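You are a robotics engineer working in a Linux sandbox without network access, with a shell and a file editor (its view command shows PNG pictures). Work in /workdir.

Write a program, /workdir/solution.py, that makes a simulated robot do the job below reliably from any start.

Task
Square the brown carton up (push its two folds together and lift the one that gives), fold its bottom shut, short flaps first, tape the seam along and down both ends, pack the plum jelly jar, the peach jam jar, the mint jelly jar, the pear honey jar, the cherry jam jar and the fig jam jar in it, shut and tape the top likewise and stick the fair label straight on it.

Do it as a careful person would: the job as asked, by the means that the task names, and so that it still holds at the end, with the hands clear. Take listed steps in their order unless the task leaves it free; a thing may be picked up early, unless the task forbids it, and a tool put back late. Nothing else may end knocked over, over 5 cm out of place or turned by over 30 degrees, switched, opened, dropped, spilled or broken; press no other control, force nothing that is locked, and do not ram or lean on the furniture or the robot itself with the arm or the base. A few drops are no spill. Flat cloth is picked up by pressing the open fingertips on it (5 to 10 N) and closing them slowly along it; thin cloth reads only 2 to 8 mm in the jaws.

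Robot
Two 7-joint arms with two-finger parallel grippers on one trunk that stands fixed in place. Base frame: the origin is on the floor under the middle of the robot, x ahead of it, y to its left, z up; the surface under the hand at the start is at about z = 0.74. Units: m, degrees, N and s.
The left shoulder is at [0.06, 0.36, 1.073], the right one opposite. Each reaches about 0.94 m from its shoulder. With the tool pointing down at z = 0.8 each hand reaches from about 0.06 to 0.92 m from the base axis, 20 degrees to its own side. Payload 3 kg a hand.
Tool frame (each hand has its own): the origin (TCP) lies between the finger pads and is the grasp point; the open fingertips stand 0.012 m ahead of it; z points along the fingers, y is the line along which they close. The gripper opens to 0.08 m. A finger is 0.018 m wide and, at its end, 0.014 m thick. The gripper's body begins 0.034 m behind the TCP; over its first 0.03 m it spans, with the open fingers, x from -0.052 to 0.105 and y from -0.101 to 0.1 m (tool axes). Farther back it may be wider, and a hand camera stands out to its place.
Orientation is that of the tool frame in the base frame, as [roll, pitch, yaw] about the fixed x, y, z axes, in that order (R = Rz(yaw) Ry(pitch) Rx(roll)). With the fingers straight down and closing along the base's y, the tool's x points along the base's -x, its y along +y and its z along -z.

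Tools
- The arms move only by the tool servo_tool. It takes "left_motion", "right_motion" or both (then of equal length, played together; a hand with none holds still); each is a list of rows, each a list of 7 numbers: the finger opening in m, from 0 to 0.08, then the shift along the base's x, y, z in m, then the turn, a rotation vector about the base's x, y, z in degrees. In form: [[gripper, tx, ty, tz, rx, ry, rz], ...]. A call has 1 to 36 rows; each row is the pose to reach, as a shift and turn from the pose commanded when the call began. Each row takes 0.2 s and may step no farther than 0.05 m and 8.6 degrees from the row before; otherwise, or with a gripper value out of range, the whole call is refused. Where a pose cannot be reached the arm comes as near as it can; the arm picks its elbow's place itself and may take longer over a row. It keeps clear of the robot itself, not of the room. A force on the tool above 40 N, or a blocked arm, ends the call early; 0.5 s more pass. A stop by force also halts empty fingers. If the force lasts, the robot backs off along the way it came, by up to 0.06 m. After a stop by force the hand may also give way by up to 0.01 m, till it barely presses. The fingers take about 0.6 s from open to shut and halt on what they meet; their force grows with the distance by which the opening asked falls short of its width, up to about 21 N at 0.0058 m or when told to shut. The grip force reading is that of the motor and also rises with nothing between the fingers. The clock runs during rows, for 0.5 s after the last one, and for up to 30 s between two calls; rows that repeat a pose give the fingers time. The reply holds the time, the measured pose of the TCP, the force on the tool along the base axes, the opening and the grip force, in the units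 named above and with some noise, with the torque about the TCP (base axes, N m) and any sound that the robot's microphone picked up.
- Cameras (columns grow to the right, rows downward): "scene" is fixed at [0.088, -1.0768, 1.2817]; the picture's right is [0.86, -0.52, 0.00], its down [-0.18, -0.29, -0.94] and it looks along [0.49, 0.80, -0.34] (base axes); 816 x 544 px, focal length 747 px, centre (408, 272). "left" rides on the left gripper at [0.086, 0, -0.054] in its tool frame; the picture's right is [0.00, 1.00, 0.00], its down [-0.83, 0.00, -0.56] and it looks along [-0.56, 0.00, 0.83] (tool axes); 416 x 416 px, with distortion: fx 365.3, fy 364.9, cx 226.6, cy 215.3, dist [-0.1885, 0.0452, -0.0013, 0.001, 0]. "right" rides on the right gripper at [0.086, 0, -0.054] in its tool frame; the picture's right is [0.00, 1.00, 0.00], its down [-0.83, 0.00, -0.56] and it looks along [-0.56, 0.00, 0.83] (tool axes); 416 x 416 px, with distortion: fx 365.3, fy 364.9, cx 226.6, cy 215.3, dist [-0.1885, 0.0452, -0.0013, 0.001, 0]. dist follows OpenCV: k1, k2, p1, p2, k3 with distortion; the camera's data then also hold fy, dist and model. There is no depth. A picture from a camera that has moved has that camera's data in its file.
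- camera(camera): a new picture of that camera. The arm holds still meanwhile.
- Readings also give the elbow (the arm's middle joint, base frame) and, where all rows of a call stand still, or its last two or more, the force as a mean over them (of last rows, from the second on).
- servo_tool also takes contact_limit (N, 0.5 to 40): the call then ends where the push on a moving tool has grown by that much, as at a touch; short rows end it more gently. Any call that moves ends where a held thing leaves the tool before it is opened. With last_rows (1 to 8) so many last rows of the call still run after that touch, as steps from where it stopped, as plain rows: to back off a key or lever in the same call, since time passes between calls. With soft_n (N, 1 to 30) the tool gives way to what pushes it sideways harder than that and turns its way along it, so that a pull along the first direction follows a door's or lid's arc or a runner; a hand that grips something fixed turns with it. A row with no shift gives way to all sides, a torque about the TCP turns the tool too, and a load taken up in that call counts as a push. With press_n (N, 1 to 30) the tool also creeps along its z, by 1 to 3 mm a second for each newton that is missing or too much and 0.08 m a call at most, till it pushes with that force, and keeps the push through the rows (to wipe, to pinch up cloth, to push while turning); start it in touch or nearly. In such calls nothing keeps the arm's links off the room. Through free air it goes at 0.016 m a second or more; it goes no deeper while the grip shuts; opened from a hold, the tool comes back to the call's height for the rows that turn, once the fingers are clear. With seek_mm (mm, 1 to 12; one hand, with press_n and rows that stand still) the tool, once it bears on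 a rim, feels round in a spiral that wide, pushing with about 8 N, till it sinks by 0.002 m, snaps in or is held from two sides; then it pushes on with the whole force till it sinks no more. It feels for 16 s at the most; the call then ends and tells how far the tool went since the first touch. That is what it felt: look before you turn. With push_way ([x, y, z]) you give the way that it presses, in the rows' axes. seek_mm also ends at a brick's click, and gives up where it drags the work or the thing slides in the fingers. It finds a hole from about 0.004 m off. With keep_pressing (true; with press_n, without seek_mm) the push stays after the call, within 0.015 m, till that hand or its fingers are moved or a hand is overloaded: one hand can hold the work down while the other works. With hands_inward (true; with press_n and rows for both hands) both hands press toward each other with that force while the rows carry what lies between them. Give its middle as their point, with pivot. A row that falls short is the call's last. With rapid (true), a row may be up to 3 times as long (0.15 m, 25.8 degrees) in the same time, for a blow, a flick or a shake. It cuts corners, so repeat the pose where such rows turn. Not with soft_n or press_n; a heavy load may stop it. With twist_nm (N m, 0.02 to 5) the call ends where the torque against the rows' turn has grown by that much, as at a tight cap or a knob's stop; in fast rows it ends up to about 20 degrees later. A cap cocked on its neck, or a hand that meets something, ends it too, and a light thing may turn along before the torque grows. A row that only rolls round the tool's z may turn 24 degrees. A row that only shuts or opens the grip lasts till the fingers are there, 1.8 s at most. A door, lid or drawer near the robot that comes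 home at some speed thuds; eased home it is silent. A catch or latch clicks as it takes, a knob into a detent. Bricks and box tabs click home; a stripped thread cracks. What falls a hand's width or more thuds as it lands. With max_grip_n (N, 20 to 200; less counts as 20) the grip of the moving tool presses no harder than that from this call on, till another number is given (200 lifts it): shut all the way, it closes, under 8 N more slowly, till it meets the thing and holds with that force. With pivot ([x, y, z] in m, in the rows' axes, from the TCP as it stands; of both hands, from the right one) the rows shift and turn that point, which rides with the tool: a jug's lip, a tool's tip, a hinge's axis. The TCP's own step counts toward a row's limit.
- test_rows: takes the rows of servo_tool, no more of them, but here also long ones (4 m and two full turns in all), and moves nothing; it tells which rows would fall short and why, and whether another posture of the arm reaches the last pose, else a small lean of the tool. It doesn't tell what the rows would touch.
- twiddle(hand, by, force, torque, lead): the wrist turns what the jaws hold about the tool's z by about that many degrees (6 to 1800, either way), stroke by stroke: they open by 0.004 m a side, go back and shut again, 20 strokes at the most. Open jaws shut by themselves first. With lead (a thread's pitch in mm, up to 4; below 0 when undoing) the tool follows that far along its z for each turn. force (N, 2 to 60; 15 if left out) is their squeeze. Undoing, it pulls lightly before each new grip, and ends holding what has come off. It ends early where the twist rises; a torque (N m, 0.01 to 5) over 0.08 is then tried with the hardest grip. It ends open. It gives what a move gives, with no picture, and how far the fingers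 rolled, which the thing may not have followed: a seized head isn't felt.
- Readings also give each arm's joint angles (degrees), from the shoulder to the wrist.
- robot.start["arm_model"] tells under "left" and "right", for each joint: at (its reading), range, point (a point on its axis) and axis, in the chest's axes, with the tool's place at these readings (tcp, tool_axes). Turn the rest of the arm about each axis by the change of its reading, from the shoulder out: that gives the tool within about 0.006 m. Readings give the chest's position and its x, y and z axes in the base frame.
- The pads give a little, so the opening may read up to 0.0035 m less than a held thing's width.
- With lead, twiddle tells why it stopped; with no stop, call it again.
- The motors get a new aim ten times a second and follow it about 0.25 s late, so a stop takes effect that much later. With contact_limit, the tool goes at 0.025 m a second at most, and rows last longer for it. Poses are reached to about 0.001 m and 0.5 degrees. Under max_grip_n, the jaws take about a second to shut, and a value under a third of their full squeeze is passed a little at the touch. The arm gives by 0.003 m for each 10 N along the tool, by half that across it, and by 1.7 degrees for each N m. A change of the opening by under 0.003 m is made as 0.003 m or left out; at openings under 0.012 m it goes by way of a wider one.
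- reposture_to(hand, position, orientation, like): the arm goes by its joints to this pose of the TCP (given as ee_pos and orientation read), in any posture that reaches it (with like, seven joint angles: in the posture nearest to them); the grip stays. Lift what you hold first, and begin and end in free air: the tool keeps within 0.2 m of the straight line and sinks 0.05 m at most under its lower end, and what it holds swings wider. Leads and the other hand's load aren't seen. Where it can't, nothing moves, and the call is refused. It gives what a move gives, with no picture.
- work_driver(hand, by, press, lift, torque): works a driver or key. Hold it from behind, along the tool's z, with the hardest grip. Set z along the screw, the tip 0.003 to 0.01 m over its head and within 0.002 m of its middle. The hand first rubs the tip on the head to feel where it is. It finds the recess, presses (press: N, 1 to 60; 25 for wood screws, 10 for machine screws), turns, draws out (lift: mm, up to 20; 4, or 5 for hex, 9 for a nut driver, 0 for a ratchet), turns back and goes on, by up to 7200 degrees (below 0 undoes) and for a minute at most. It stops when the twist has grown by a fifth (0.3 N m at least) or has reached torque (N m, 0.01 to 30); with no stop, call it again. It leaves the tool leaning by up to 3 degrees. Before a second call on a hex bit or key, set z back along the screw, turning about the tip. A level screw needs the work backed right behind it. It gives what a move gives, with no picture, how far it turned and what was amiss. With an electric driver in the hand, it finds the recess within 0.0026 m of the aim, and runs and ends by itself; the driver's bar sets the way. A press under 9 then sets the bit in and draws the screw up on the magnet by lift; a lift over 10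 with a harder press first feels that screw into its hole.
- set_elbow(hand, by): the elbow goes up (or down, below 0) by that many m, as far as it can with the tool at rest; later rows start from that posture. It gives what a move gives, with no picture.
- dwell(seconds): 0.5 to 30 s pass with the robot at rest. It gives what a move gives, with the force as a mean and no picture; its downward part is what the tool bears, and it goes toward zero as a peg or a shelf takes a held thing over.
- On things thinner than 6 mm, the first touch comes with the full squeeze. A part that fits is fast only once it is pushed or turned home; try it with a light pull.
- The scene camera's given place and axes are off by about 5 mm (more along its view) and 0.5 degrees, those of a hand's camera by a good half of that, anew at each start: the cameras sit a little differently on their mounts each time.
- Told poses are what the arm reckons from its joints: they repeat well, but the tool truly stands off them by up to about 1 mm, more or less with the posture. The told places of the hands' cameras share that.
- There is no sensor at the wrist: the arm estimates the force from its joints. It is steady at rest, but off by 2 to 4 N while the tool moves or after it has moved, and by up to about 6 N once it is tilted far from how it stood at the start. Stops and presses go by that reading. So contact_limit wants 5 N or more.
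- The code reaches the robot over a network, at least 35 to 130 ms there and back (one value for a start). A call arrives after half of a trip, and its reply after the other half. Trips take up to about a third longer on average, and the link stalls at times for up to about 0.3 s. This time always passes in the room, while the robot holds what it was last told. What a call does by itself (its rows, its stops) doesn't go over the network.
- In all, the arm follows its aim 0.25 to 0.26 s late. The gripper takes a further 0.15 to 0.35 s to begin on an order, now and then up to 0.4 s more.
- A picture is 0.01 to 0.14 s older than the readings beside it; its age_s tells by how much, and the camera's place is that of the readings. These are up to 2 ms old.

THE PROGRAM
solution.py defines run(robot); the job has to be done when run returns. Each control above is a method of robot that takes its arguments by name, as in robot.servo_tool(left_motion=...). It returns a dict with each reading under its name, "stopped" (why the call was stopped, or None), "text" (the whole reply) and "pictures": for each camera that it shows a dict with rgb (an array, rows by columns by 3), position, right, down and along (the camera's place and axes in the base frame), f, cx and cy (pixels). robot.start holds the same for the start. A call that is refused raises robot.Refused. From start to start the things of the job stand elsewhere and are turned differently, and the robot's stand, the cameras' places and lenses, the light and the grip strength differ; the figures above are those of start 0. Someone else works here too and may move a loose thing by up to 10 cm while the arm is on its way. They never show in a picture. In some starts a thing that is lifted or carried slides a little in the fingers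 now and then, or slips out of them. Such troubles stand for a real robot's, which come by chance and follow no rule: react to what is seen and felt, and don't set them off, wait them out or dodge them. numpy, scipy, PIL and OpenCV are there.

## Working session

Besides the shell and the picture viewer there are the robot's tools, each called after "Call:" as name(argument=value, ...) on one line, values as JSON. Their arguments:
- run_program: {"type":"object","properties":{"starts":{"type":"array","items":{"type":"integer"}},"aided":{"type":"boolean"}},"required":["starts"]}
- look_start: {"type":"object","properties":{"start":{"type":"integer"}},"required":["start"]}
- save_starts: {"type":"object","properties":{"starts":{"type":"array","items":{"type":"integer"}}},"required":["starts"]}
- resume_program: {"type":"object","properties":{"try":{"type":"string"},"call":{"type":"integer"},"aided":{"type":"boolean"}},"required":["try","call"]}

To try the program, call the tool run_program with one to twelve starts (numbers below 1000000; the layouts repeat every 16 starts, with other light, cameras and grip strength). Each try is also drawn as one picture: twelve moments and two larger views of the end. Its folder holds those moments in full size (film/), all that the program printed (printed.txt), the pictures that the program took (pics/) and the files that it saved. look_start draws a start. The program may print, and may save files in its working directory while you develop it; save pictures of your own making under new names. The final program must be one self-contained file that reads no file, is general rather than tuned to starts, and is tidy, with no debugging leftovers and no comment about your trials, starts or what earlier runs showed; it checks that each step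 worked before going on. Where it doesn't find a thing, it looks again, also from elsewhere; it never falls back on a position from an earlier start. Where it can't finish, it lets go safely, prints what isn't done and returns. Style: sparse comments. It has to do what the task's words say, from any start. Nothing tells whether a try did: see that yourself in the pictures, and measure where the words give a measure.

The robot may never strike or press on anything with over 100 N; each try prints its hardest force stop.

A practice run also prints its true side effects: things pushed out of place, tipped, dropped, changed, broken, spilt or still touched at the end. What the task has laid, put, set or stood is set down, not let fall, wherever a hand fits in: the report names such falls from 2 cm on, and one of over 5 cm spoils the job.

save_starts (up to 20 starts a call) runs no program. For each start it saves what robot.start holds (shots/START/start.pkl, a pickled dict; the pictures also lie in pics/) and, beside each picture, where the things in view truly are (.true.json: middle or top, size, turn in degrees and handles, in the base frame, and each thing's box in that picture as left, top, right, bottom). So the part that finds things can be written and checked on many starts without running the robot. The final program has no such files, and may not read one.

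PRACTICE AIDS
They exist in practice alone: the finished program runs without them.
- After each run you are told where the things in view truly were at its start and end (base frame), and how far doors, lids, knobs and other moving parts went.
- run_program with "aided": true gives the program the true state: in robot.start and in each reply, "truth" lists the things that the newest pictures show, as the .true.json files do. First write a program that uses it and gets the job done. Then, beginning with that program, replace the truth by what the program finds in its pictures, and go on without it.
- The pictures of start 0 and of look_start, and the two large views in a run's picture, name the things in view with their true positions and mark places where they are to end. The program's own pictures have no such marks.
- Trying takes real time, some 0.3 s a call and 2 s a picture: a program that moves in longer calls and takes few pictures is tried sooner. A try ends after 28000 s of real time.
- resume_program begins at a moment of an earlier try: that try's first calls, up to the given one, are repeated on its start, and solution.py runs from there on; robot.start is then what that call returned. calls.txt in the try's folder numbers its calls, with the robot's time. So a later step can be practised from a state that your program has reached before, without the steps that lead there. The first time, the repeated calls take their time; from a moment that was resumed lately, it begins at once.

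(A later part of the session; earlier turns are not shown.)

```bash
cd /workdir && ls && wc -l src/*.py && cat src/f_job.py
```

```text
__pycache__
dev
pics
runs
shots
solution.py
src
start0
v
   64 src/a_geo.py
  121 src/b_see.py
  250 src/c_fit.py
  119 src/d_arms.py
  157 src/e_poses.py
  605 src/f_job.py
 1316 total


# ---------------------------------------------------------------- the job

# Where the carton is worked on (x, y, yaw), chosen so that both arms reach all round it.
FLAT_PLACE = vec(0.70, -0.05, -90)
WORK_PLACE = vec(0.68, -0.10, -8)
LANDING_PLACE = vec(0.68, -0.18, -8)
SHOULDER = {"left": vec(0.06, 0.36), "right": vec(0.06, -0.36)}
ASIDE = {"left": vec(0.58, 0.32, 1.1), "right": vec(0.58, -0.45, 1.1)}
PARKING = {"left": ((0.76, 0.68, 0.60), (0.52, 0.555)), "right": ((0.745, 0.67, 0.595), (-0.72, -0.755))}
# Plum, peach, mint, pear, cherry, fig.
JAMS = np.array([(0.39, 0.31, 0.30), (0.57, 0.32, 0.11), (0.26, 0.53, 0.21),
                 (0.45, 0.39, 0.15), (0.62, 0.22, 0.16), (0.49, 0.33, 0.18)])
# Hand, l, n and the hand's yaw for which its fingers fit between the jars.
SLOTS = (("left", 0, -0.038, 90), ("left", 0, 0.038, 90), ("left", -0.056, -0.028, 132),
         ("right", -0.056, 0.028, 228), ("right", 0.056, 0.028, 132), ("right", 0.056, -0.028, 228))
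NEUTRAL = {"left": (5, 10, 5, 105, 0, 60, -20), "right": (0, 5, 5, 110, 0, 60, -20)}
FLAP_POSTURE = (67, 31, -25, 121, -125, 51, 74)
SQUEEZE_POSTURE = {"left": (2, 60, 15, 78, 70, 78, -135), "right": (-25, 40, 28, 119, 92, 60, -158)}
LABEL_POSTURE = (0, 45, 10, 100, -110, 28, 20)
LYING_SPREAD, STANDING_SPREAD = (0.015, 0.015, 5, 12), (0.015, 0.015, 5, 3, 8, 8, 8, 8)


def need(condition, trouble):
    if not condition:
        raise Failed(trouble)


class Job(Arms):
    def __init__(self, robot):
        super().__init__(robot)
        self.held = {}
        self.lying = self.standing = self.gun = self.gun_home = self.label = self.spots = self.views = None
        self.peeled = False

    def attempt(self, action, *arguments, **options):
        try:
            action(*arguments, **options)
        except (Failed, self.robot.Refused):
            pass

    def holds(self, h):
        return h in self.held and self.opening(h) > 0.001 and not self.grip[h]

    def let_go(self):
        """Puts down what the hands hold and takes them up and away."""
        for h in ("right", "left"):
            self.wait(0.5)
            for _ in range(3):
                if self.holds(h):
                    self.attempt(self.go, h, raised(self.aim[h], 0.1), step=0.03)
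                    self.attempt(self.put_down, h, *self.held[h])
            if self.holds(h):
                self.attempt(self.lower, h, raised(self.aim[h], -0.3), 10)
            self.held.pop(h, None)
            p, R = self.aim[h]
            self.attempt(self.go, h, (p, R, max(self.grip[h], min(self.opening(h) + 0.015, 0.08))), (p - 0.05 * R[:, 2],))
            self.attempt(self.go, h, raised(self.aim[h], np.clip(1.08 - self.aim[h][0][2], 0, 0.25)))
        for h in HANDS:
            self.attempt(self.reposture, h, (ASIDE[h], DOWN), NEUTRAL[h])

    def put_down(self, h, pose, height, opening, slow=0.02):
        self.go(h, raised(pose, height), raised(pose, slow), step=0.04)
        self.set_down(h, pose, min(height, 0.15), opening, 10)

    def set_down(self, h, pose, height, opening, limit):
        need(self.lower(h, pose, limit) < 0.018, "something is in the way")
        self.go(h, (None, None, opening))
        self.held.pop(h)
        self.go(h, raised(self.aim[h], 0.025), step=0.0125)
        self.go(h, raised(pose, height))

    # ------------------------------------------------------------ looking

    def scan(self, h):
        """Views of the hand's side of the table from more and more places."""
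        for x, y, z in ((0.6, 0.3, 1.16), (0.6, 0.5, 1.16), (0.6, 0.12, 1.16), (0.7, 0.35, 1.1), (0.52, 0.4, 1.1)):
            self.go(h, (vec(x, SIDE[h] * y - 0.05, z), DOWN, 0.08))
            yield self.look(h)

    def search(self, h, finder, name):
        for view in self.scan(h):
            found = finder(view)
            if found is not None:
                return found
        raise Failed(f"the {name} isn't in sight")

    def survey_jars(self, count):
        """Lids of the jars that stand on the table, from left to right."""
        lids = []
        for views in zip(*map(self.scan, HANDS)):
            for lid in [lid for view in views for lid in find_lids(view)]:
                inside = self.standing is not None and apart(lid, self.standing) < 0.11
                if not inside and all(apart(lid, other) > 0.03 for other in lids):
                    lids.append(lid)
            if len(lids) >= count:
                return sorted(lids, key=lambda lid: -lid[1])
        raise Failed("not all jars are in sight")

    def overlook(self, point):
        """Both cameras look at the point from the robot's side, and again from elsewhere if asked."""
        for yaw, distance in ((125, 0.48), (100, 0.55), (145, 0.58)):
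            self.both(lambda h: [(*looking_at(point, SIDE[h] * yaw, distance), 0.08)])
            yield [self.look(h) for h in HANDS]

    def see_sleeve(self, *corners):
        middle = vec(0.7, -0.1, TABLE + 0.04) if self.lying is None else Sleeve(self.lying).at(0, -0.05, 0.05)
        for views in self.overlook(middle):
            if corners:
                guesses = [np.r_[self.lying[:3], corner] for corner in corners]
                found = find_carton(views, lying_shape, guesses, LYING_SPREAD)
            else:
                found = find_flat_carton(views)
            if found is not None:
                self.lying = found
                return Sleeve(found)
        raise Failed("the carton isn't in sight")

    def see_box(self, upright, *flaps):
        """flaps: pairs of angles that the short and the long upper flaps may have."""
        guesses = [np.r_[self.standing[:3], 90, short, short, long, long] for short, long in flaps]
        for views in self.overlook(vec(*self.standing[:2], rim_height(upright) - 0.025)):
            found = find_carton(views, lambda p: standing_shape(p, upright), guesses, STANDING_SPREAD)
            if found is not None:
                self.standing, self.views = found, views
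                return Box(found, upright)
        raise Failed("the carton isn't in sight")

    # ------------------------------------------------------------ jars

    def jar_grip(self, h, lid, near):
        """Yaw at which the fingers keep clear of the things near, and the tilt that a far jar needs."""
        x, y = lid[:2] - SHOULDER[h]
        tilt, outward = np.clip(300 * (math.hypot(x, y) - 0.765), 0, 42), math.degrees(math.atan2(y, x))
        turns = range(-90, 91, 15) if tilt < 8 else range(-30, 31, 15)
        yaw = max((outward + a for a in turns), key=lambda a: min(
            0.018, *(room(lid + s * heading(a + 90), near) for s in (0.044, -0.044))) - 1e-5 * abs(a - outward))
        return yaw, turn(Y, -tilt) @ DOWN

    def take_jar(self, h, lid, R, depth):
        back = 0.06 * R[:, 2] * (1, 1, 0)
        self.go(h, (lid + 0.13 * Z - back, R, 0.074), (lid + (0.06 + np.linalg.norm(back)) * Z - back,))
        seen = lid_centre(self.look(h), lid)
        need(seen is not None and apart(seen, lid) < 0.013, "a jar isn't where it was")
        seen -= back / 0.04 * np.clip(apart(seen, SHOULDER[h]) - 0.893, 0, 0.009)
        self.go(h, (seen + 0.022 * Z,), step=0.025)
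        self.go(h, (seen - depth * Z,), contact_limit=12)
        width = self.shut(h)
        self.held[h] = ((seen - depth * Z, R), 0.12, 0.074)
        need(0.046 < width < 0.056, "the fingers missed a jar")
        return width

    def park_jars(self):
        """Makes room round the carton."""
        lids = self.survey_jars(6)
        self.label = self.search("left", find_label, "label")
        self.gun = self.search("right", find_gun, "tape gun")
        fixtures = feeder_shape(self.label) + gun_shape(self.gun)
        if self.spots is None:
            rows = {h: [[vec(x, y, LID) for x in xs] for y in ys] for h, (xs, ys) in PARKING.items()}
            self.spots = {h: max(rows[h], key=lambda row: min([0.07] + [room(p, fixtures) for p in row])) for h in HANDS}
        for h, own in zip(HANDS, (lids[:3], lids[3:])):
            loose = sorted((j for j in own if all(apart(j, p) > 0.02 for p in self.spots[h])), key=lambda j: j[0])
            free = [p for p in self.spots[h] if all(apart(j, p) > 0.02 for j in own)]
            while loose:
                lid, spot = loose.pop(0), free.pop(0)
                yaw, R = self.jar_grip(h, lid, fixtures + [drum(j, 0.026, 0) for j in loose])
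                self.take_jar(h, lid, turn(Z, yaw) @ R, 0.007)
                self.go(h, raised(self.aim[h], 0.1))
                self.put_down(h, (spot - 0.0065 * Z, R), 0.1, 0.074)

    def calibrate(self):
        """Finds how the hand cameras sit by looking at the parked jars from several sides."""
        sightings = {h: [] for h in HANDS}
        for yaw, distance in ((180, 0.22), (110, 0.24), (120, 0.45), (180, 0.45), (230, 0.42), (235, 0.24)):
            self.both(lambda h: [(*looking_at(self.spots[h][1], SIDE[h] * yaw, distance), 0.08)])
            for h in HANDS:
                view = self.look(h)
                seen = [lid_centre(view, spot) for spot in self.spots[h]]
                sightings[h] += [(view, k, view.project(lid)) for k, lid in enumerate(seen) if lid is not None]
        self.both(lambda h: [raised(self.aim[h], 0.1), (ASIDE[h], DOWN)])
        for h in HANDS:
            need(len(sightings[h]) >= 10, "the parked jars aren't in sight")
            self.mount[h], misfit = camera_mount(sightings[h], self.spots[h])
            need(misfit < 5, "the views of the parked jars don't agree")

    def empty_slots(self):
        box = self.see_box(True, (-60, -65))
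        self.both(lambda h: [(ASIDE[h], DOWN)])
        return box, [slot for slot in SLOTS if all(lid_centre(view, box.lid(*slot[1:3])) is None for view in self.views)]

    def pack(self):
        box, slots = self.empty_slots()
        for lid, (h, l, n, yaw) in zip(self.name_jars(slots), slots):
            other = HANDS[h == "left"]
            if apart(self.aim[other][0], box.origin) < 0.33:
                self.go(other, (ASIDE[other], DOWN))
            width = self.take_jar(h, lid, DOWN, 0.003)
            self.go(h, raised(self.aim[h], 0.15))
            place = box.lid(l, n) - 0.003 * Z, tool(-Z, heading(box.yaw + yaw))
            self.put_down(h, place, 0.15, width + 0.007, slow=0.075)
        need(not self.empty_slots()[1], "not all jars stand in the carton")

    def name_jars(self, slots):
        """Lids of the jars that are still to pack in the order of the list, each hand's by their colours."""
        lids, ordered = self.survey_jars(len(slots)), []
        for h, jams in zip(HANDS, (JAMS[:3], JAMS[3:])):
            own = lids[len(ordered):][:sum(slot[0] == h for slot in slots)]
            if len(own) > 1:
                self.go(h, looking_at(np.mean(own, 0) - 0.03 * Z, SIDE[h] * 120, 0.3))
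                view = self.look(h)
                colours = np.array([jam_colour(view, lid) for lid in own])
                order = min(permutations(range(len(own))), key=lambda o: np.sum((colours[list(o)] - jams[-len(own):]) ** 2))
                own = [own[k] for k in order]
            ordered += own
        return ordered

    # ------------------------------------------------------------ squaring up

    def slide_flat(self):
        """Both hands press on the flat carton and slide it to where they reach its folds."""
        for press in (0.003, 0.003, 0.004, 0.005, 0.005):
            sleeve = self.see_sleeve()
            if apart(self.lying, FLAT_PLACE) < 0.012 and abs(self.lying[2] - FLAT_PLACE[2]) < 4:
                return sleeve
            way = [Sleeve(p) for p in np.linspace(self.lying, np.r_[FLAT_PLACE, 2], 7)]
            self.both(lambda h: [sleeve.on_flat(h, -0.15), sleeve.on_flat(h, -0.02)])
            self.both(lambda h: [sleeve.on_flat(h, -0.004)], step=0.008)
            self.both(lambda h: [sleeve.on_flat(h, press)], step=0.0015)
            self.both(lambda h: [place.on_flat(h, press) for place in way[1:]], step=0.008, deg=3)
            self.both(lambda h: [way[-1].on_flat(h, -0.1)])
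            self.lying = np.r_[FLAT_PLACE, 2]
        raise Failed("the flat carton doesn't slide")

    def open_folds(self, sleeve):
        def folds(gap, up=0.0):
            return {"left": [raised(sleeve.left_fold(gap), up)], "right": [raised(sleeve.right_fold(gap), up)]}

        self.move(folds(0.01, 0.1))
        self.move(folds(0.006, 0.012), step=0.025)
        self.move(folds(0.005), step=0.002)
        self.move(folds(-0.005), step=0.003)
        lifts = ((3, 6), (6, 6), (12, 6), (20, 10), (30, 20), (40, 28), (50, 36), (60, 44))
        self.move({"left": [sleeve.left_fold(-0.0075, tilt) for _, tilt in lifts],
                   "right": [sleeve.right_fold(-0.0075, corner) for corner, _ in lifts]}, step=0.005, deg=4)
        self.wait(2)
        self.go("right", *[sleeve.right_fold(0.0004 * (60 - a) - 0.0075, a) for a in (50, 40, 30, 20)], step=0.015)
        clear = sleeve.right_fold(0.025, 20)
        self.move({"left": [raised(sleeve.left_fold(0.008, 44), 0.01), raised(sleeve.left_fold(0.03, 20), 0.2)],
                   "right": [clear, raised(clear, 0.15)]})

    def overbend(self, sleeve, seconds):
        """Bends the corners well past square, since the card springs back."""
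        waiting = sleeve.at(-0.17, 0.12, 0.22), turn(Y, -20) @ DOWN, 0.07
        beside = sleeve.right_wall(sleeve.corner - 3, 0.012)
        self.move({"left": [waiting], "right": [raised(beside, 0.2)]})
        self.move({"left": [sleeve.lower_flap(0.04, 0.03), sleeve.lower_flap(0, 0.005)], "right": [beside]}, step=0.035)
        self.go("left", sleeve.lower_flap(0, -0.006), step=0.004)
        self.go("right", *map(sleeve.right_wall, sweep(sleeve.corner, 135.5, 5)))
        self.wait(seconds)
        self.go("right", *map(sleeve.right_wall, sweep(135.5, 63, 5)), raised(sleeve.right_wall(63, 0.01), 0.12))
        self.go("left", sleeve.lower_flap(0, 0.01), sleeve.lower_flap(0.06, 0.04), step=0.02)
        self.go("left", waiting)

    def square(self):
        if self.lying is None or self.see_sleeve(2, 25, 90, 50, 70).corner < 12:
            self.open_folds(self.slide_flat())
            need(self.see_sleeve(25, 2, 40).corner >= 12, "the folds didn't give")
        for seconds in (12, 18, 25):
            if self.lying[3] > 87:
                return
            self.overbend(Sleeve(self.lying), seconds)
            self.see_sleeve(90, 70)
        need(self.lying[3] > 84, "the carton springs back from square")

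    def has_stood_up(self):
        """After a mishap the tube may lie or stand."""
        views = next(self.overlook(vec(*WORK_PLACE[:2], TABLE + 0.09)))
        lying = find_carton(views, lying_shape, [self.lying], LYING_SPREAD)
        standing = find_carton(views, standing_shape, [np.r_[WORK_PLACE, 90, 0, 0, 0, 0]], STANDING_SPREAD)
< truncated lines 300-365 >
...n_over(self):
        """Both hands squeeze the long walls and roll the carton end over end."""
        if not self.bottom_is_up():
            return
        box, goal = Box(self.standing, False), Box(LANDING_PLACE, True)
        low, high = 0.1, 0.17
        end = HIGH + FLAP + BOARD / 2 - low
        for h in HANDS:
            self.go(h, (box.at(-0.03, 0.2 * SIDE[h], 0.16),))
            self.reposture(h, box.squeeze(h, 0, 0.26, 0.08), SQUEEZE_POSTURE[h])
        self.both(lambda h: [box.squeeze(h, 0, low + 0.01, 0.04), box.squeeze(h, 0, low, 0.008)], step=0.03)
        self.both(lambda h: [box.squeeze(h, 0, low, -0.004)], step=0.003)
        self.both(lambda h: [box.squeeze(h, 0, high, -0.004)], step=0.015)
        self.both(lambda h: [box.squeeze(h, roll, high, -0.004) for roll in sweep(0, 180, 6)])
        self.both(lambda h: [goal.squeeze(h, 180, z, -0.004) for z in (0.15, end + 0.012)], step=0.015, deg=3)
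        self.both(lambda h: [goal.squeeze(h, 180, end + 0.001, -0.004), goal.squeeze(h, 180, end + 0.003, 0.007)], step=0.004)
        self.both(lambda h: [goal.squeeze(h, 180, end + 0.05, 0.015), goal.squeeze(h, 180, 0.27, 0.08)], step=0.035)
        self.standing = LANDING_PLACE
        for h in HANDS:
            self.reposture(h, looking_at(goal.origin, SIDE[h] * 125, 0.48), NEUTRAL[h])
        need(not self.bottom_is_up(), "the carton hasn't turned over")

    def spread_flaps(self):
        """Bends the top flaps outward, out of the hands' way."""
        box = self.settle(True, (0, 0), (0, -65), (-60, -65))
        for pose, angle in ((box.spread_long, -118), (box.spread_short, -110)):
            self.both(lambda h: [raised(pose(h, 0, 0.008), 0.07)])
            self.both(lambda h: [pose(h, 0, 0.008)] + [pose(h, a) for a in sweep(0, angle)], step=0.018)
            self.wait(6)
            self.both(lambda h: [pose(h, a) for a in sweep(angle, -55, 10)] + [raised(pose(h, -55), 0.12)])
        self.see_box(True, (-60, -65), (0, -65), (0, 0))
        need(max(self.standing[4:]) < -40, "the top flaps don't stay open")

    def shut_top(self):
        """The left hand keeps both short flaps down until the first long flap lies over them."""
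        box = self.see_box(True, (-60, -65), (55, -65), (80, 38))
        if min(self.standing[6:]) > 28:
            return
        start = min(*self.standing[4:6], 0) - 2
        self.both(lambda h: [raised(box.pull_short(h, start, 0.012), 0.12)])
        self.both(lambda h: [box.pull_short(h, start, 0.012)], step=0.02)
        self.both(lambda h: [box.pull_short(h, a) for a in sweep(start, 40)], step=0.015)
        self.move({"left": [box.pull_short("left", max(a - 28, 40)) for a in sweep(40, 126)],
                   "right": [box.pull_short("right", min(a, 97)) for a in sweep(40, 126)]}, step=0.015)
        for h, angle, reached in (("right", self.standing[7] - 2, 65), ("left", self.standing[6] - 2, -24)):
            p, out, beside = self.aim[h][0], SIDE[h] * box.n, box.push_long(h, angle, 0.014)
            self.go(h, (p + 0.03 * Z + 0.012 * out,), (p + 0.09 * Z + 0.08 * out,), raised(beside, 0.08), beside)
            self.go(h, *[box.push_long(h, a) for a in sweep(angle, reached)], step=0.015)
        self.go("right", *[box.push_long("right", a) for a in sweep(65, 91)], step=0.015)
        self.go("left", *[box.push_long("left", a, tilt=max(24, 18 + 0.15 * a)) for a in sweep(-24, 90)], step=0.015)
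        self.wait(7)
        self.both(lambda h: [box.push_long(h, a, tilt=28 + 4 * SIDE[h]) for a in sweep(90, 34, 14)]
                  + [raised(box.push_long(h, 34, 0.02), 0.08)])
        self.see_box(True, (80, 38), (55, 0), (55, -65))
        need(min(self.standing[6:]) > 28, "the top flaps have sprung back")

    # ------------------------------------------------------------ tape

    def take_gun(self):
        for _ in range(3):
            yaw = turn(Z, self.gun[2])
            hold = vec(*self.gun[:2], TABLE + 0.024) + GUN_GRIP[0] * yaw[:, 0], yaw @ turn(Y, 0.5 - GUN_TILT) @ DOWN
            self.go("right", (hold[0] + 0.25 * Z, yaw @ DOWN, 0.04), (hold[0] + 0.17 * Z,))
            seen = best_fit([self.look("right")], gun_shape, [self.gun], (0.01, 0.01, 4), 0.4)
            steady = seen is not None and apart(seen, self.gun) < 0.001 and abs(seen[2] - self.gun[2]) < 0.7
            self.gun = seen if seen is not None else self.search("right", find_gun, "tape gun")
            if steady:
                break
        self.go("right", raised(hold, 0.03))
        self.go("right", hold, step=0.01)
        width = self.shut("right")
        need(0.019 < width < 0.025, "the fingers missed the gun's handle")
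        self.gun_home = self.gun_home or (self.gun, raised(hold, 0.001))
        self.gun, place = self.gun_home
        self.held["right"] = (place, 0.25, 0.038)
        self.go("right", raised(hold, 0.25), step=0.03)

    def press_until(self, sound, pose, depths, box, limit):
        """Presses the gun on an end wall, step by step, until the sound comes or the push has grown to the limit."""
        before = self.force("right")
        for depth in depths:
            self.go("right", pose(depth), step=0.005)
            if sound in self.heard or abs((self.force("right") - before) @ box.l) > limit:
                return depth
        return None

    def is_taped(self, box):
        """Looks along the seam from both ends."""
        for h, way, yaw in (("left", -1, 160), ("right", 1, -30)):
            before = self.aim[h]
            self.go(h, looking_at(box.at(way * HALF_L, 0, -0.01), box.yaw + yaw, 0.185))
            view = self.look(h)
            self.go(h, before)
            seam = [view.along(box.at(0, n, 0), box.at(way * 0.104, n, 0)) for n in (-0.012, 0.012)]
            wall = view.along(box.at(way * HALF_L, 0, -0.002), box.at(way * HALF_L, 0, -0.038))
            if min(is_tape(line).mean() for line in seam + [wall]) < 0.9:
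                return False
        return True

    def tape(self, upright):
        for strip in range(3):
            box = self.see_box(upright, (90, 90), (90, 55), (80, 38))
            if min(self.standing[6:]) > 65 and self.is_taped(box):
                return
            need(strip < 2, "the tape doesn't cover the seam and both ends")
            self.lay_tape(box)

    def lay_tape(self, box):
        end, top, low = HALF_L + ROLLER, BOARD / 2 + ROLLER, -0.04
        self.move({"left": [raised(box.clamp(30), 0.08)], "right": [(ASIDE["right"], DOWN)]})
        self.go("left", box.clamp(30, -0.008), step=0.025)
        for angle in (45, 60, 75):
            self.go("left", box.clamp(angle), step=0.005)
        self.go("left", box.clamp(90), box.clamp(90, 0.006), step=0.004)
        self.take_gun()

        self.go("right", box.roller(end + 0.02, 0.09, 14), step=0.04, deg=7)
        self.go("right", box.roller(end + 0.01, 0, 14), box.roller(end + 0.007, low, 14), step=0.02)
        depth = self.press_until("rip", lambda d: box.roller(end - d, low, 14), np.arange(0.002, 0.024, 0.003), box, 8)
        need(depth is not None, "the tape doesn't take on the far end")
        self.go("right", box.roller(end - depth - 0.003, low, 14), box.roller(end - depth - 0.003, -0.006, 16), step=0.005)
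        self.go("right", box.roller(end - 0.002, -0.004, 14), box.roller(end - 0.002, top + 0.006, 14),
                box.roller(0.096, top + 0.006, 5), step=0.005, deg=4)
        hanging = self.force("right")[2]
        self.go("right", box.roller(0.096, top - 0.003, 5), step=0.003)
        top += np.clip((self.force("right")[2] - hanging - 13) / 2500, -0.006, 0.006)
        self.go("right", box.roller(0.05, top - 0.003, 0), step=0.008)
        need(self.opening("right") < 0.0245, "the gun has turned in the fingers")

        self.go("left", raised(self.aim["left"], 0.03), box.steady(0.03), box.steady(0.004))
        self.go("left", box.steady(-0.007), step=0.004)
        self.go("right", *[box.roller(l, top - 0.003, swing) for l, swing in ((0, 0), (-0.05, 5), (-0.09, 15), (-0.105, 20))],
                step=0.008, deg=3)
        self.go("right", box.roller(-0.106, top + 0.005, 22), box.roller(-end - 0.008, top + 0.002, 45),
                box.roller(-end - 0.008, -0.008, 76), step=0.008, deg=5)
        self.go("left", box.steady(-0.007, 8), deg=5)
        depth = self.press_until("rip", lambda d: box.roller(d - end, -0.008, 76), np.arange(-0.002, 0.017, 0.003), box, 4.5)
        need(depth is not None, "the tape doesn't take on the near end")
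        self.go("right", box.roller(depth + 0.003 - end, low, 76), step=0.004)
        self.go("right", box.roller(depth - 0.003 - end, low, 60), box.roller(depth - 0.003 - end, low, 40), deg=4)
        if "snap" not in self.heard:
            self.press_until("snap", lambda d: box.roller(depth + d - end, low, 38), np.arange(-0.001, 0.014, 0.002), box, 9)
        self.go("right", box.roller(-end - 0.03, low, 40), step=0.01)
        self.go("right", box.roller(-end - 0.03, 0.05, 30), (vec(0.5, -0.4, box.origin[2] + 0.24),), step=0.03)
        self.go("left", box.steady(0.03, 8), box.steady(0.16, 8))
        self.put_down("right", *self.held["right"])
        self.gun_home = None

    # ------------------------------------------------------------ label

    def peel_label(self):
        self.both(lambda h: [looking_at(vec(*self.label[:2], LABEL_Z), 180, 0.26) if h == "left" else (ASIDE[h], DOWN)])
        seen = find_label(self.look("left"))
        if seen is None and self.peeled:
            return
        self.label = self.search("left", find_label, "label") if seen is None else seen
        ahead, self.peeled = heading(self.label[2]), True

        def at(along, up, pitch, opening=None):
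            return nip(vec(*self.label[:2], LABEL_Z + up) + along * ahead, ahead, pitch, opening)

        self.go("left", (at(-0.1, 0.15, 40)[0], None, 0.03))
        self.reposture("left", at(-0.08, 0.07, 40), LABEL_POSTURE)
        self.go("left", at(-0.063, 0.019, 40), at(-0.032, -0.003, 40), at(-0.032, 0.012, 40), step=0.012)
        self.shut("left")
        self.go("left", at(-0.033, 0.018, 42), at(-0.03, 0.03, 45), at(-0.018, 0.058, 45), step=0.005)
        self.go("left", at(-0.023, 0.1, 45), step=0.01)
        self.go("left", at(-0.04, 0.14, 45))

    def held_label(self, box):
        """How the label sits in the left hand, as the right camera sees it over the carton."""
        hover = nip(box.at(-0.009, LABEL_N, 0.087), box.l, 40, 0.0)
        if angle_between(self.aim["left"][1], hover[1]) > 60:
            self.reposture("left", raised(hover, 0.1), LABEL_POSTURE)
        self.go("left", raised(hover, 0.035), hover, step=0.03, deg=6)
        for yaw in (-70, -50):
            self.go("right", (*looking_at(box.at(0.02, LABEL_N, 0.055), box.yaw + yaw, 0.25), 0.08))
            seat = best_fit([self.look("right")], lambda p: held_label_shape(p, self.pose("left")),
                            [(0, 0, 0, 8), (0.012, 0, 15, 8), (0.012, 0, -15, 8)], (0.01, 0.008, 10, 3), 0.55, paperness)
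            if seat is not None:
                return seat
        return None

    def lay_label(self, box, seat):
        """Lays it far end first; the right hand holds it down while the left finger comes off the glue."""
        def at(along, up, opening=None):
            p, R, _ = nip(box.at(along, LABEL_N, BOARD / 2 + up), box.l, 40)
            straight = R @ turn(Y, -seat[2])
            return p - 0.002 * R[:, 2] - straight @ vec(seat[1], 0, max(seat[0], -0.004)), straight, opening

        self.go("left", at(-0.009, 0.08), at(-0.009, 0.07))
        self.go("left", at(-0.015, 0.055), at(-0.022, 0.042), at(-0.028, 0.029), at(-0.031, 0.019), step=0.005)
        self.go("right", box.pin_label(0.1), box.pin_label(0.02))
        self.go("right", box.pin_label(-0.0035), step=0.004)
        self.go("left", at(-0.031, 0.022, 0.008), (), ())
        self.go("left", at(-0.047, 0.027), at(-0.066, 0.034), step=0.004)
        self.move({"left": [at(-0.09, 0.1), at(-0.09, 0.16)], "right": [box.pin_label(0.06), (ASIDE["right"], DOWN)]})
        self.reposture("left", (ASIDE["left"], DOWN), NEUTRAL["left"])

    def laid_label(self, box):
        for yaw, distance in ((180, 0.28), (230, 0.34)):
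            self.go("right", (*looking_at(box.at(0, LABEL_N, 0), box.yaw + yaw, distance), 0.08))
            label = find_label(self.look("right"), box.origin[2] + BOARD / 2)
            if label is not None and apart(label, box.origin) < 0.1:
                return label
        return None

    def stick_label(self):
        box = self.see_box(True, (90, 90))
        self.both(lambda h: [(ASIDE[h], DOWN)])
        label = self.laid_label(box) if self.peeled else None
        if label is None:
            self.peel_label()
            seat = self.held_label(box)
            need(seat is not None, "the label isn't in the fingers")
            self.lay_label(box, seat)
            label = self.laid_label(box)
            need(label is not None, "the label isn't on the carton")
        self.press_label(label, box.origin[2] + BOARD / 2)
        need(abs(label[2] - box.yaw) < 4, "the label is askew")

    def press_label(self, label, top):
        for opening in (0.04, 0.0):
            presses = [(vec(*label[:2], top + 0.012) + along * heading(label[2]), turn(Z, label[2]) @ DOWN, opening)
                       for along in (0.0375, 0.0125, -0.0125, -0.0375)]
            self.go("right", raised(presses[0], 0.02), (), ())
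            self.go("right", *[raised(press, z) for press in presses for z in (0.008, -0.0035, -0.0035, -0.0035, 0.008)], step=0.007)
        self.go("right", raised(self.aim["right"], 0.1), (ASIDE["right"], DOWN, 0.08))


# What is done, how, and how often it may be tried.
STEPS = (("making room round the carton", Job.park_jars, 12),
         ("checking the hand cameras", Job.calibrate, 3),
         ("squaring the carton", Job.square, 4),
         ("standing it bottom up", Job.stand_up, 5),
         ("folding the short bottom flaps", Job.fold_short, 4),
         ("folding the long bottom flaps", Job.fold_long, 3),
         ("taping the bottom", lambda job: job.tape(False), 5),
         ("turning the carton over", Job.turn_over, 3),
         ("opening the top", Job.spread_flaps, 4),
         ("packing the jars", Job.pack, 12),
         ("shutting the top", Job.shut_top, 3),
         ("taping the top", lambda job: job.tape(True), 5),
         ("sticking the label on", Job.stick_label, 4))


def run(robot):
    job = Job(robot)
    for number, (name, step, tries) in enumerate(STEPS):
        for _ in range(tries):
            try:
                step(job)
                break
            except (Failed, robot.Refused) as trouble:
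                print(f"Trouble in {name}: {trouble}")
                job.let_go()
        else:
            print("Not done: " + ", ".join(entry[0] for entry in STEPS[number:]))
            return
```

```bash
cd /workdir && sed -n 292,372p src/f_job.py && cat src/e_poses.py
```

```text
        self.move({"left": [(vec(0.48, 0.18, 1.02), turn(Y, -30) @ DOWN, 0.06)], "right": [(ASIDE["right"], DOWN)]})
        self.reposture("left", (hold[0] - 0.1 * hold[1][:, 2], hold[1]), FLAP_POSTURE)
        self.go("left", hold, step=0.03)
        self.carry_by_flap([raised(hold[:2], 0.125), raised(goal, 0.06)], goal)
        self.reposture("left", looking_at(goal[0] - 0.08 * Z, 125, 0.48), NEUTRAL["left"])
        need(self.has_stood_up(), "the carton doesn't stand")

    def carry_by_flap(self, way, goal):
        need(0.001 < self.shut("left") < 0.007, "the fingers missed the flap")
        self.held["left"], self.standing = (goal, 0.06, 0.05), WORK_PLACE
        self.go("left", *way, raised(goal, 0.015), step=0.018, deg=5)
        self.set_down("left", goal, 0.09, 0.05, 7)

    def settle(self, upright, *flaps):
        """Lifts the carton to the work place by a flap that still stands up, if it is off it."""
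        for _ in range(4):
            box = self.see_box(upright, *flaps)
            in_place = apart(self.standing, WORK_PLACE) < 0.009 and abs(box.yaw - WORK_PLACE[2]) < 3
            if in_place or abs(self.standing[6]) > 12:
                return box
            hold, goal = box.pinch(0.05), Box(WORK_PLACE, upright).pinch()
            self.move({"left": [raised(hold, 0.08)], "right": [(ASIDE["right"], DOWN)]})
            self.go("left", hold, step=0.025)
            self.carry_by_flap([raised(hold[:2], 0.015)], goal)
        raise Failed("the carton doesn't stay at the work place")

    # ------------------------------------------------------------ flaps

    def fold_short(self):
        box = self.settle(False, (0, 0), (50, 0), (90, 0))
        self.both(lambda h: [raised(box.push_short(h, 0, 0.01), 0.04)])
        self.both(lambda h: [box.push_short(h, 0, 0.01)] + [box.push_short(h, a) for a in sweep(0, 120)], step=0.015)
        self.both(lambda h: [(vec(*self.aim[h][0][:2], box.origin[2] - 0.038),)], step=0.004)
        self.wait(9)
        # The pads would drag the carton up by a flap that hangs down, so they first give way along its arc.
        self.both(lambda h: [(self.aim[h][0] + 0.015 * SIDE[h] * box.l + 0.01 * Z,)], step=0.004)
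        self.both(lambda h: [raised(self.aim[h], 0.105)], step=0.02)
        self.see_box(False, (90, 0), (50, 0), (0, 0))
        need(min(self.standing[4:6]) > 65, "the short flaps have sprung back")

    def fold_long(self):
        box = self.settle(False, (90, 0), (90, 50))
        self.both(lambda h: [raised(box.push_long(h, 0, 0.01), 0.07), box.push_long(h, 0, 0.01)])
        self.both(lambda h: [box.push_long(h, a) for a in sweep(0, 84)], step=0.015, contact_limit=16)
        self.both(lambda h: [box.push_long(h, 92)], step=0.004)
        self.wait(7)
        self.both(lambda h: [box.push_long(h, a) for a in sweep(92, 45)] + [raised(box.push_long(h, 45, 0.01), 0.1)])
        self.see_box(False, (90, 50), (90, 0))
        need(min(self.standing[6:]) > 28, "the long flaps have sprung back")

    def bottom_is_up(self):
        box = self.see_box(False, (90, 90))
        seam = np.vstack([view.along(box.at(-0.09, 0, 0), box.at(0.09, 0, 0)) for view in self.views])
        return (is_tape(seam) & (seam[:, 0] > 0.75)).mean() > 0.5

    def turn_over(self):
        """Both hands squeeze the long walls and roll the carton end over end."""
        if not self.bottom_is_up():
            return
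        box, goal = Box(self.standing, False), Box(LANDING_PLACE, True)
        low, high = 0.1, 0.17
        end = HIGH + FLAP + BOARD / 2 - low
        for h in HANDS:
            self.go(h, (box.at(-0.03, 0.2 * SIDE[h], 0.16),))
            self.reposture(h, box.squeeze(h, 0, 0.26, 0.08), SQUEEZE_POSTURE[h])
        self.both(lambda h: [box.squeeze(h, 0, low + 0.01, 0.04), box.squeeze(h, 0, low, 0.008)], step=0.03)
        self.both(lambda h: [box.squeeze(h, 0, low, -0.004)], step=0.003)
        self.both(lambda h: [box.squeeze(h, 0, high, -0.004)], step=0.015)
        self.both(lambda h: [box.squeeze(h, roll, high, -0.004) for roll in sweep(0, 180, 6)])
        self.both(lambda h: [goal.squeeze(h, 180, z, -0.004) for z in (0.15, end + 0.012)], step=0.015, deg=3)
        self.both(lambda h: [goal.squeeze(h, 180, end + 0.001, -0.004), goal.squeeze(h, 180, end + 0.003, 0.007)], step=0.004)
        self.both(lambda h: [goal.squeeze(h, 180, end + 0.05, 0.015), goal.squeeze(h, 180, 0.27, 0.08)], step=0.035)
        self.standing = LANDING_PLACE
        for h in HANDS:
            self.reposture(h, looking_at(goal.origin, SIDE[h] * 125, 0.48), NEUTRAL[h])
        need(not self.bottom_is_up(), "the carton hasn't turned over")

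    def spread_flaps(self):
        """Bends the top flaps outward, out of the hands' way."""
        box = self.settle(True, (0, 0), (0, -65), (-60, -65))
        for pose, angle in ((box.spread_long, -118), (box.spread_short, -110)):


# ---------------------------------------------------------------- poses on the carton

ROLLER = 0.012
GUN_GRIP = vec(0.033, 0, -0.004)
GUN_ROLLER = vec(0.208, -0.034, 0)
# The gun is gripped at the tilt at which its handle rests against the hand, so that it cannot sag.
GUN_TILT = 16
LABEL_N = 0.034


def pinch(hinge, along, out, bend, opening=None):
    """Pose that holds a long flap by its faces; it runs from the hinge along, and faces out."""
    z = -(along * cosd(bend) + out * sind(bend))
    y = out * cosd(bend) - along * sind(bend)
    return hinge - 0.055 * z, np.column_stack([np.cross(y, z), y, z]), opening


def nip(tips, ahead, pitch, opening=None):
    """Pose with one finger above the other, pointing ahead and down to the given point."""
    z, y = ahead * cosd(pitch) - Z * sind(pitch), Z * cosd(pitch) + ahead * sind(pitch)
    return tips - 0.012 * z, np.column_stack([np.cross(y, z), y, z]), opening


class Sleeve:
    """The carton lying on a long wall: x runs through it, away from the robot, and y to the left fold."""

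    def __init__(self, p):
        self.origin, self.axes, self.corner = vec(p[0], p[1], TABLE), turn(Z, p[2] + 90), p[3]

    def at(self, x, y, z):
        return self.origin + self.axes @ vec(x, y, z)

    def edge(self, point, R, opening):
        """Pose with the camera-side edge of the fingertips at the point."""
        return point - self.axes @ R @ vec(0.009, 0, 0.012), self.axes @ R, opening

    def on_flat(self, h, press):
        y, z = (0.06, 0.0086) if h == "left" else (-0.2, 0.0121)
        return touch(self.at(0, y, z - press), lean(SIDE[h] * self.axes[:, 1], 0), Z, 0.08)

    def fold(self, h, y, z, tilt):
        inward = -SIDE[h] * Y
        return self.edge(self.at(0, y, z), tool(inward * sind(tilt) - Z * cosd(tilt), inward), 0.04)

    def left_fold(self, gap, tilt=6):
        return self.fold("left", LONG / 2 + gap, 0.0006 + 0.018 * sind(tilt), tilt)

    def right_fold(self, gap, corner=1):
        return self.fold("right", -LONG / 2 - SHORT * cosd(corner) - gap, BOARD + SHORT * sind(corner), 12)

    def right_wall(self, corner, gap=0.0):
        up, out = vec(-cosd(corner), sind(corner)), vec(-sind(corner), -cosd(corner))
        below = -up if corner > 78 else vec(sind(12), -cosd(12))
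        y, z = vec(-LONG / 2 - gap, BOARD) + SHORT * up + BOARD * out + 0.015 * below
        return self.fold("right", y, z, 12)

    def lower_flap(self, back, above):
        tip = self.at(-HIGH / 2 - FLAP + 0.007 - back, -0.03, BOARD + above)
        return self.edge(tip, turn(Y, -58) @ DOWN, 0.07)

    def upper_flap(self):
        hinge = self.at(-HIGH / 2, -SHORT * cosd(self.corner), 1.5 * BOARD + SHORT * sind(self.corner))
        return pinch(hinge, -self.axes[:, 0], Z, 8, 0.06)


class Box:
    """The standing carton: l runs along its seam, away from the robot, n to the left, z up from its rim.

    A flap's angle is 0 when it stands straight up and 90 when it is shut."""

    def __init__(self, p, upright):
        self.origin, self.yaw = vec(p[0], p[1], rim_height(upright)), p[2]
        self.l, self.n = heading(p[2]), heading(p[2] + 90)

    def at(self, l, n, z):
        return self.origin + l * self.l + n * self.n + z * Z

    def flap(self, out, angle, r, off):
        """A point r from the hinge and off the middle of the board, and the flap's outward normal."""
        half, drop = (HALF_N, 0) if abs(out @ self.n) > 0.5 else (HALF_L, 0.004)
        normal = out * cosd(angle) + Z * sind(angle)
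        hinge = self.at(0, 0, -drop) + (half - BOARD / 2) * out
        return hinge + r * (Z * cosd(angle) - out * sind(angle)) + off * normal, normal

    def lid(self, l, n):
        """Middle of the lid of a packed jar; towards the ends it stands on the short flaps."""
        return vec(*self.at(l, n, 0)[:2], LID + BOARD + (0.004 if l else 0))

    def pinch(self, opening=None):
        return pinch(self.at(0, HALF_N - BOARD / 2, 0), Z, self.n, 2, opening)

    def push_short(self, h, angle, gap=0.0):
        out = -SIDE[h] * self.l
        r = np.interp(angle, (0, 50, 90, 130), (0.052, 0.042, 0.028, 0.026))
        R = turn(np.cross(Z, out), np.interp(angle, (0, 60), (-10, 8))) @ lean(SIDE[h] * self.n, 10)
        point, normal = self.flap(out, angle, r, BOARD / 2 + gap)
        return touch(point, R, normal, 0.08, -out)

    def pull_short(self, h, angle, gap=0.0):
        """The outer finger takes a spread short flap by its edge, then by its face, near the hand's own side."""
        out, aside = -SIDE[h] * self.l, SIDE[h] * self.n
        R, opening = lean(aside, 15), 0.08
        if h == "right":
            R, opening = turn(self.n, np.interp(angle, (-60, 20), (-6, 0))) @ R, 0.045
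        if angle < 0:
            edge = self.flap(out, angle, FLAP, BOARD / 2)[0]
            return touch(edge + 0.013 * R[:, 2] + gap * out + 0.048 * aside, R, out, opening, out)
        point, normal = self.flap(out, angle, 0.061, BOARD / 2 + gap)
        return touch(point + 0.048 * aside, R, normal, opening, out)

    def push_long(self, h, angle, gap=0.0, tilt=24):
        out = SIDE[h] * self.n
        R = lean(out, tilt)
        if angle < -tilt:
            edge = self.flap(out, angle, FLAP, BOARD / 2)[0]
            return touch(edge + 0.016 * R[:, 2] + gap * R[:, 0], R, R[:, 0], 0.06)
        point, normal = self.flap(out, angle, 0.056, BOARD / 2 + gap)
        return touch(point, R, normal, 0.06)

    def spread_long(self, h, angle, gap=0.0):
        out = SIDE[h] * self.n
        point, normal = self.flap(out, angle, 0.054, -BOARD / 2 - gap - 0.004 * (angle > -5))
        return touch(point, lean(out, 10), -normal, 0.06)

    def spread_short(self, h, angle, gap=0.0):
        out = -SIDE[h] * self.l
        R, opening = lean(SIDE[h] * self.n, 12), 0.06
        if h == "right":
            R, opening = turn(self.n, np.interp(angle, (-45, 0), (-12, -3))) @ R, 0.036
        point, normal = self.flap(out, angle, 0.05, -BOARD / 2 - gap)
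        return touch(point, R, -normal, opening, -out)

    def clamp(self, angle, press=0.0):
        """One fingertip on each long flap near the robot's end; the jaws close along the flaps' arcs."""
        point = self.flap(self.n, angle, 0.056, BOARD / 2)[0] - self.origin
        opening = np.clip(2 * point @ self.n, 0.03, 0.08)
        return touch(self.at(-0.072, 0, point[2] - press), lean(-self.l, 12), Z, opening)

    def steady(self, above, tilt=38):
        return touch(self.at(0.03, 0.056, BOARD / 2 + above), lean(self.n, tilt), Z, 0.07)

    def pin_label(self, above):
        return touch(self.at(0.038, LABEL_N, BOARD / 2 + above), lean(self.l, 18), Z, 0.03)

    def roller(self, l, z, swing):
        """Pose of the hand that holds the gun's roller there; at swing 0 the gun hangs straight down."""
        x, across = self.l * sind(swing) - Z * cosd(swing), -self.n
        gun = np.column_stack([x, np.cross(across, x), across])
        return self.at(l, 0, z) + gun @ (GUN_GRIP - GUN_ROLLER), gun @ turn(Y, -GUN_TILT) @ DOWN

    def squeeze(self, h, roll, height, gap):
        """The fingertips on a long wall, rolled about the axis across the carton."""
        out, tilt = SIDE[h] * self.n, 9 * cosd(roll)
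        R = turn(self.n, roll) @ tool(-out * cosd(tilt) - Z * sind(tilt), -Z)
        return touch(vec(*self.origin[:2], TABLE + height) + (HALF_N + gap) * out, R, out, 0.08)
```

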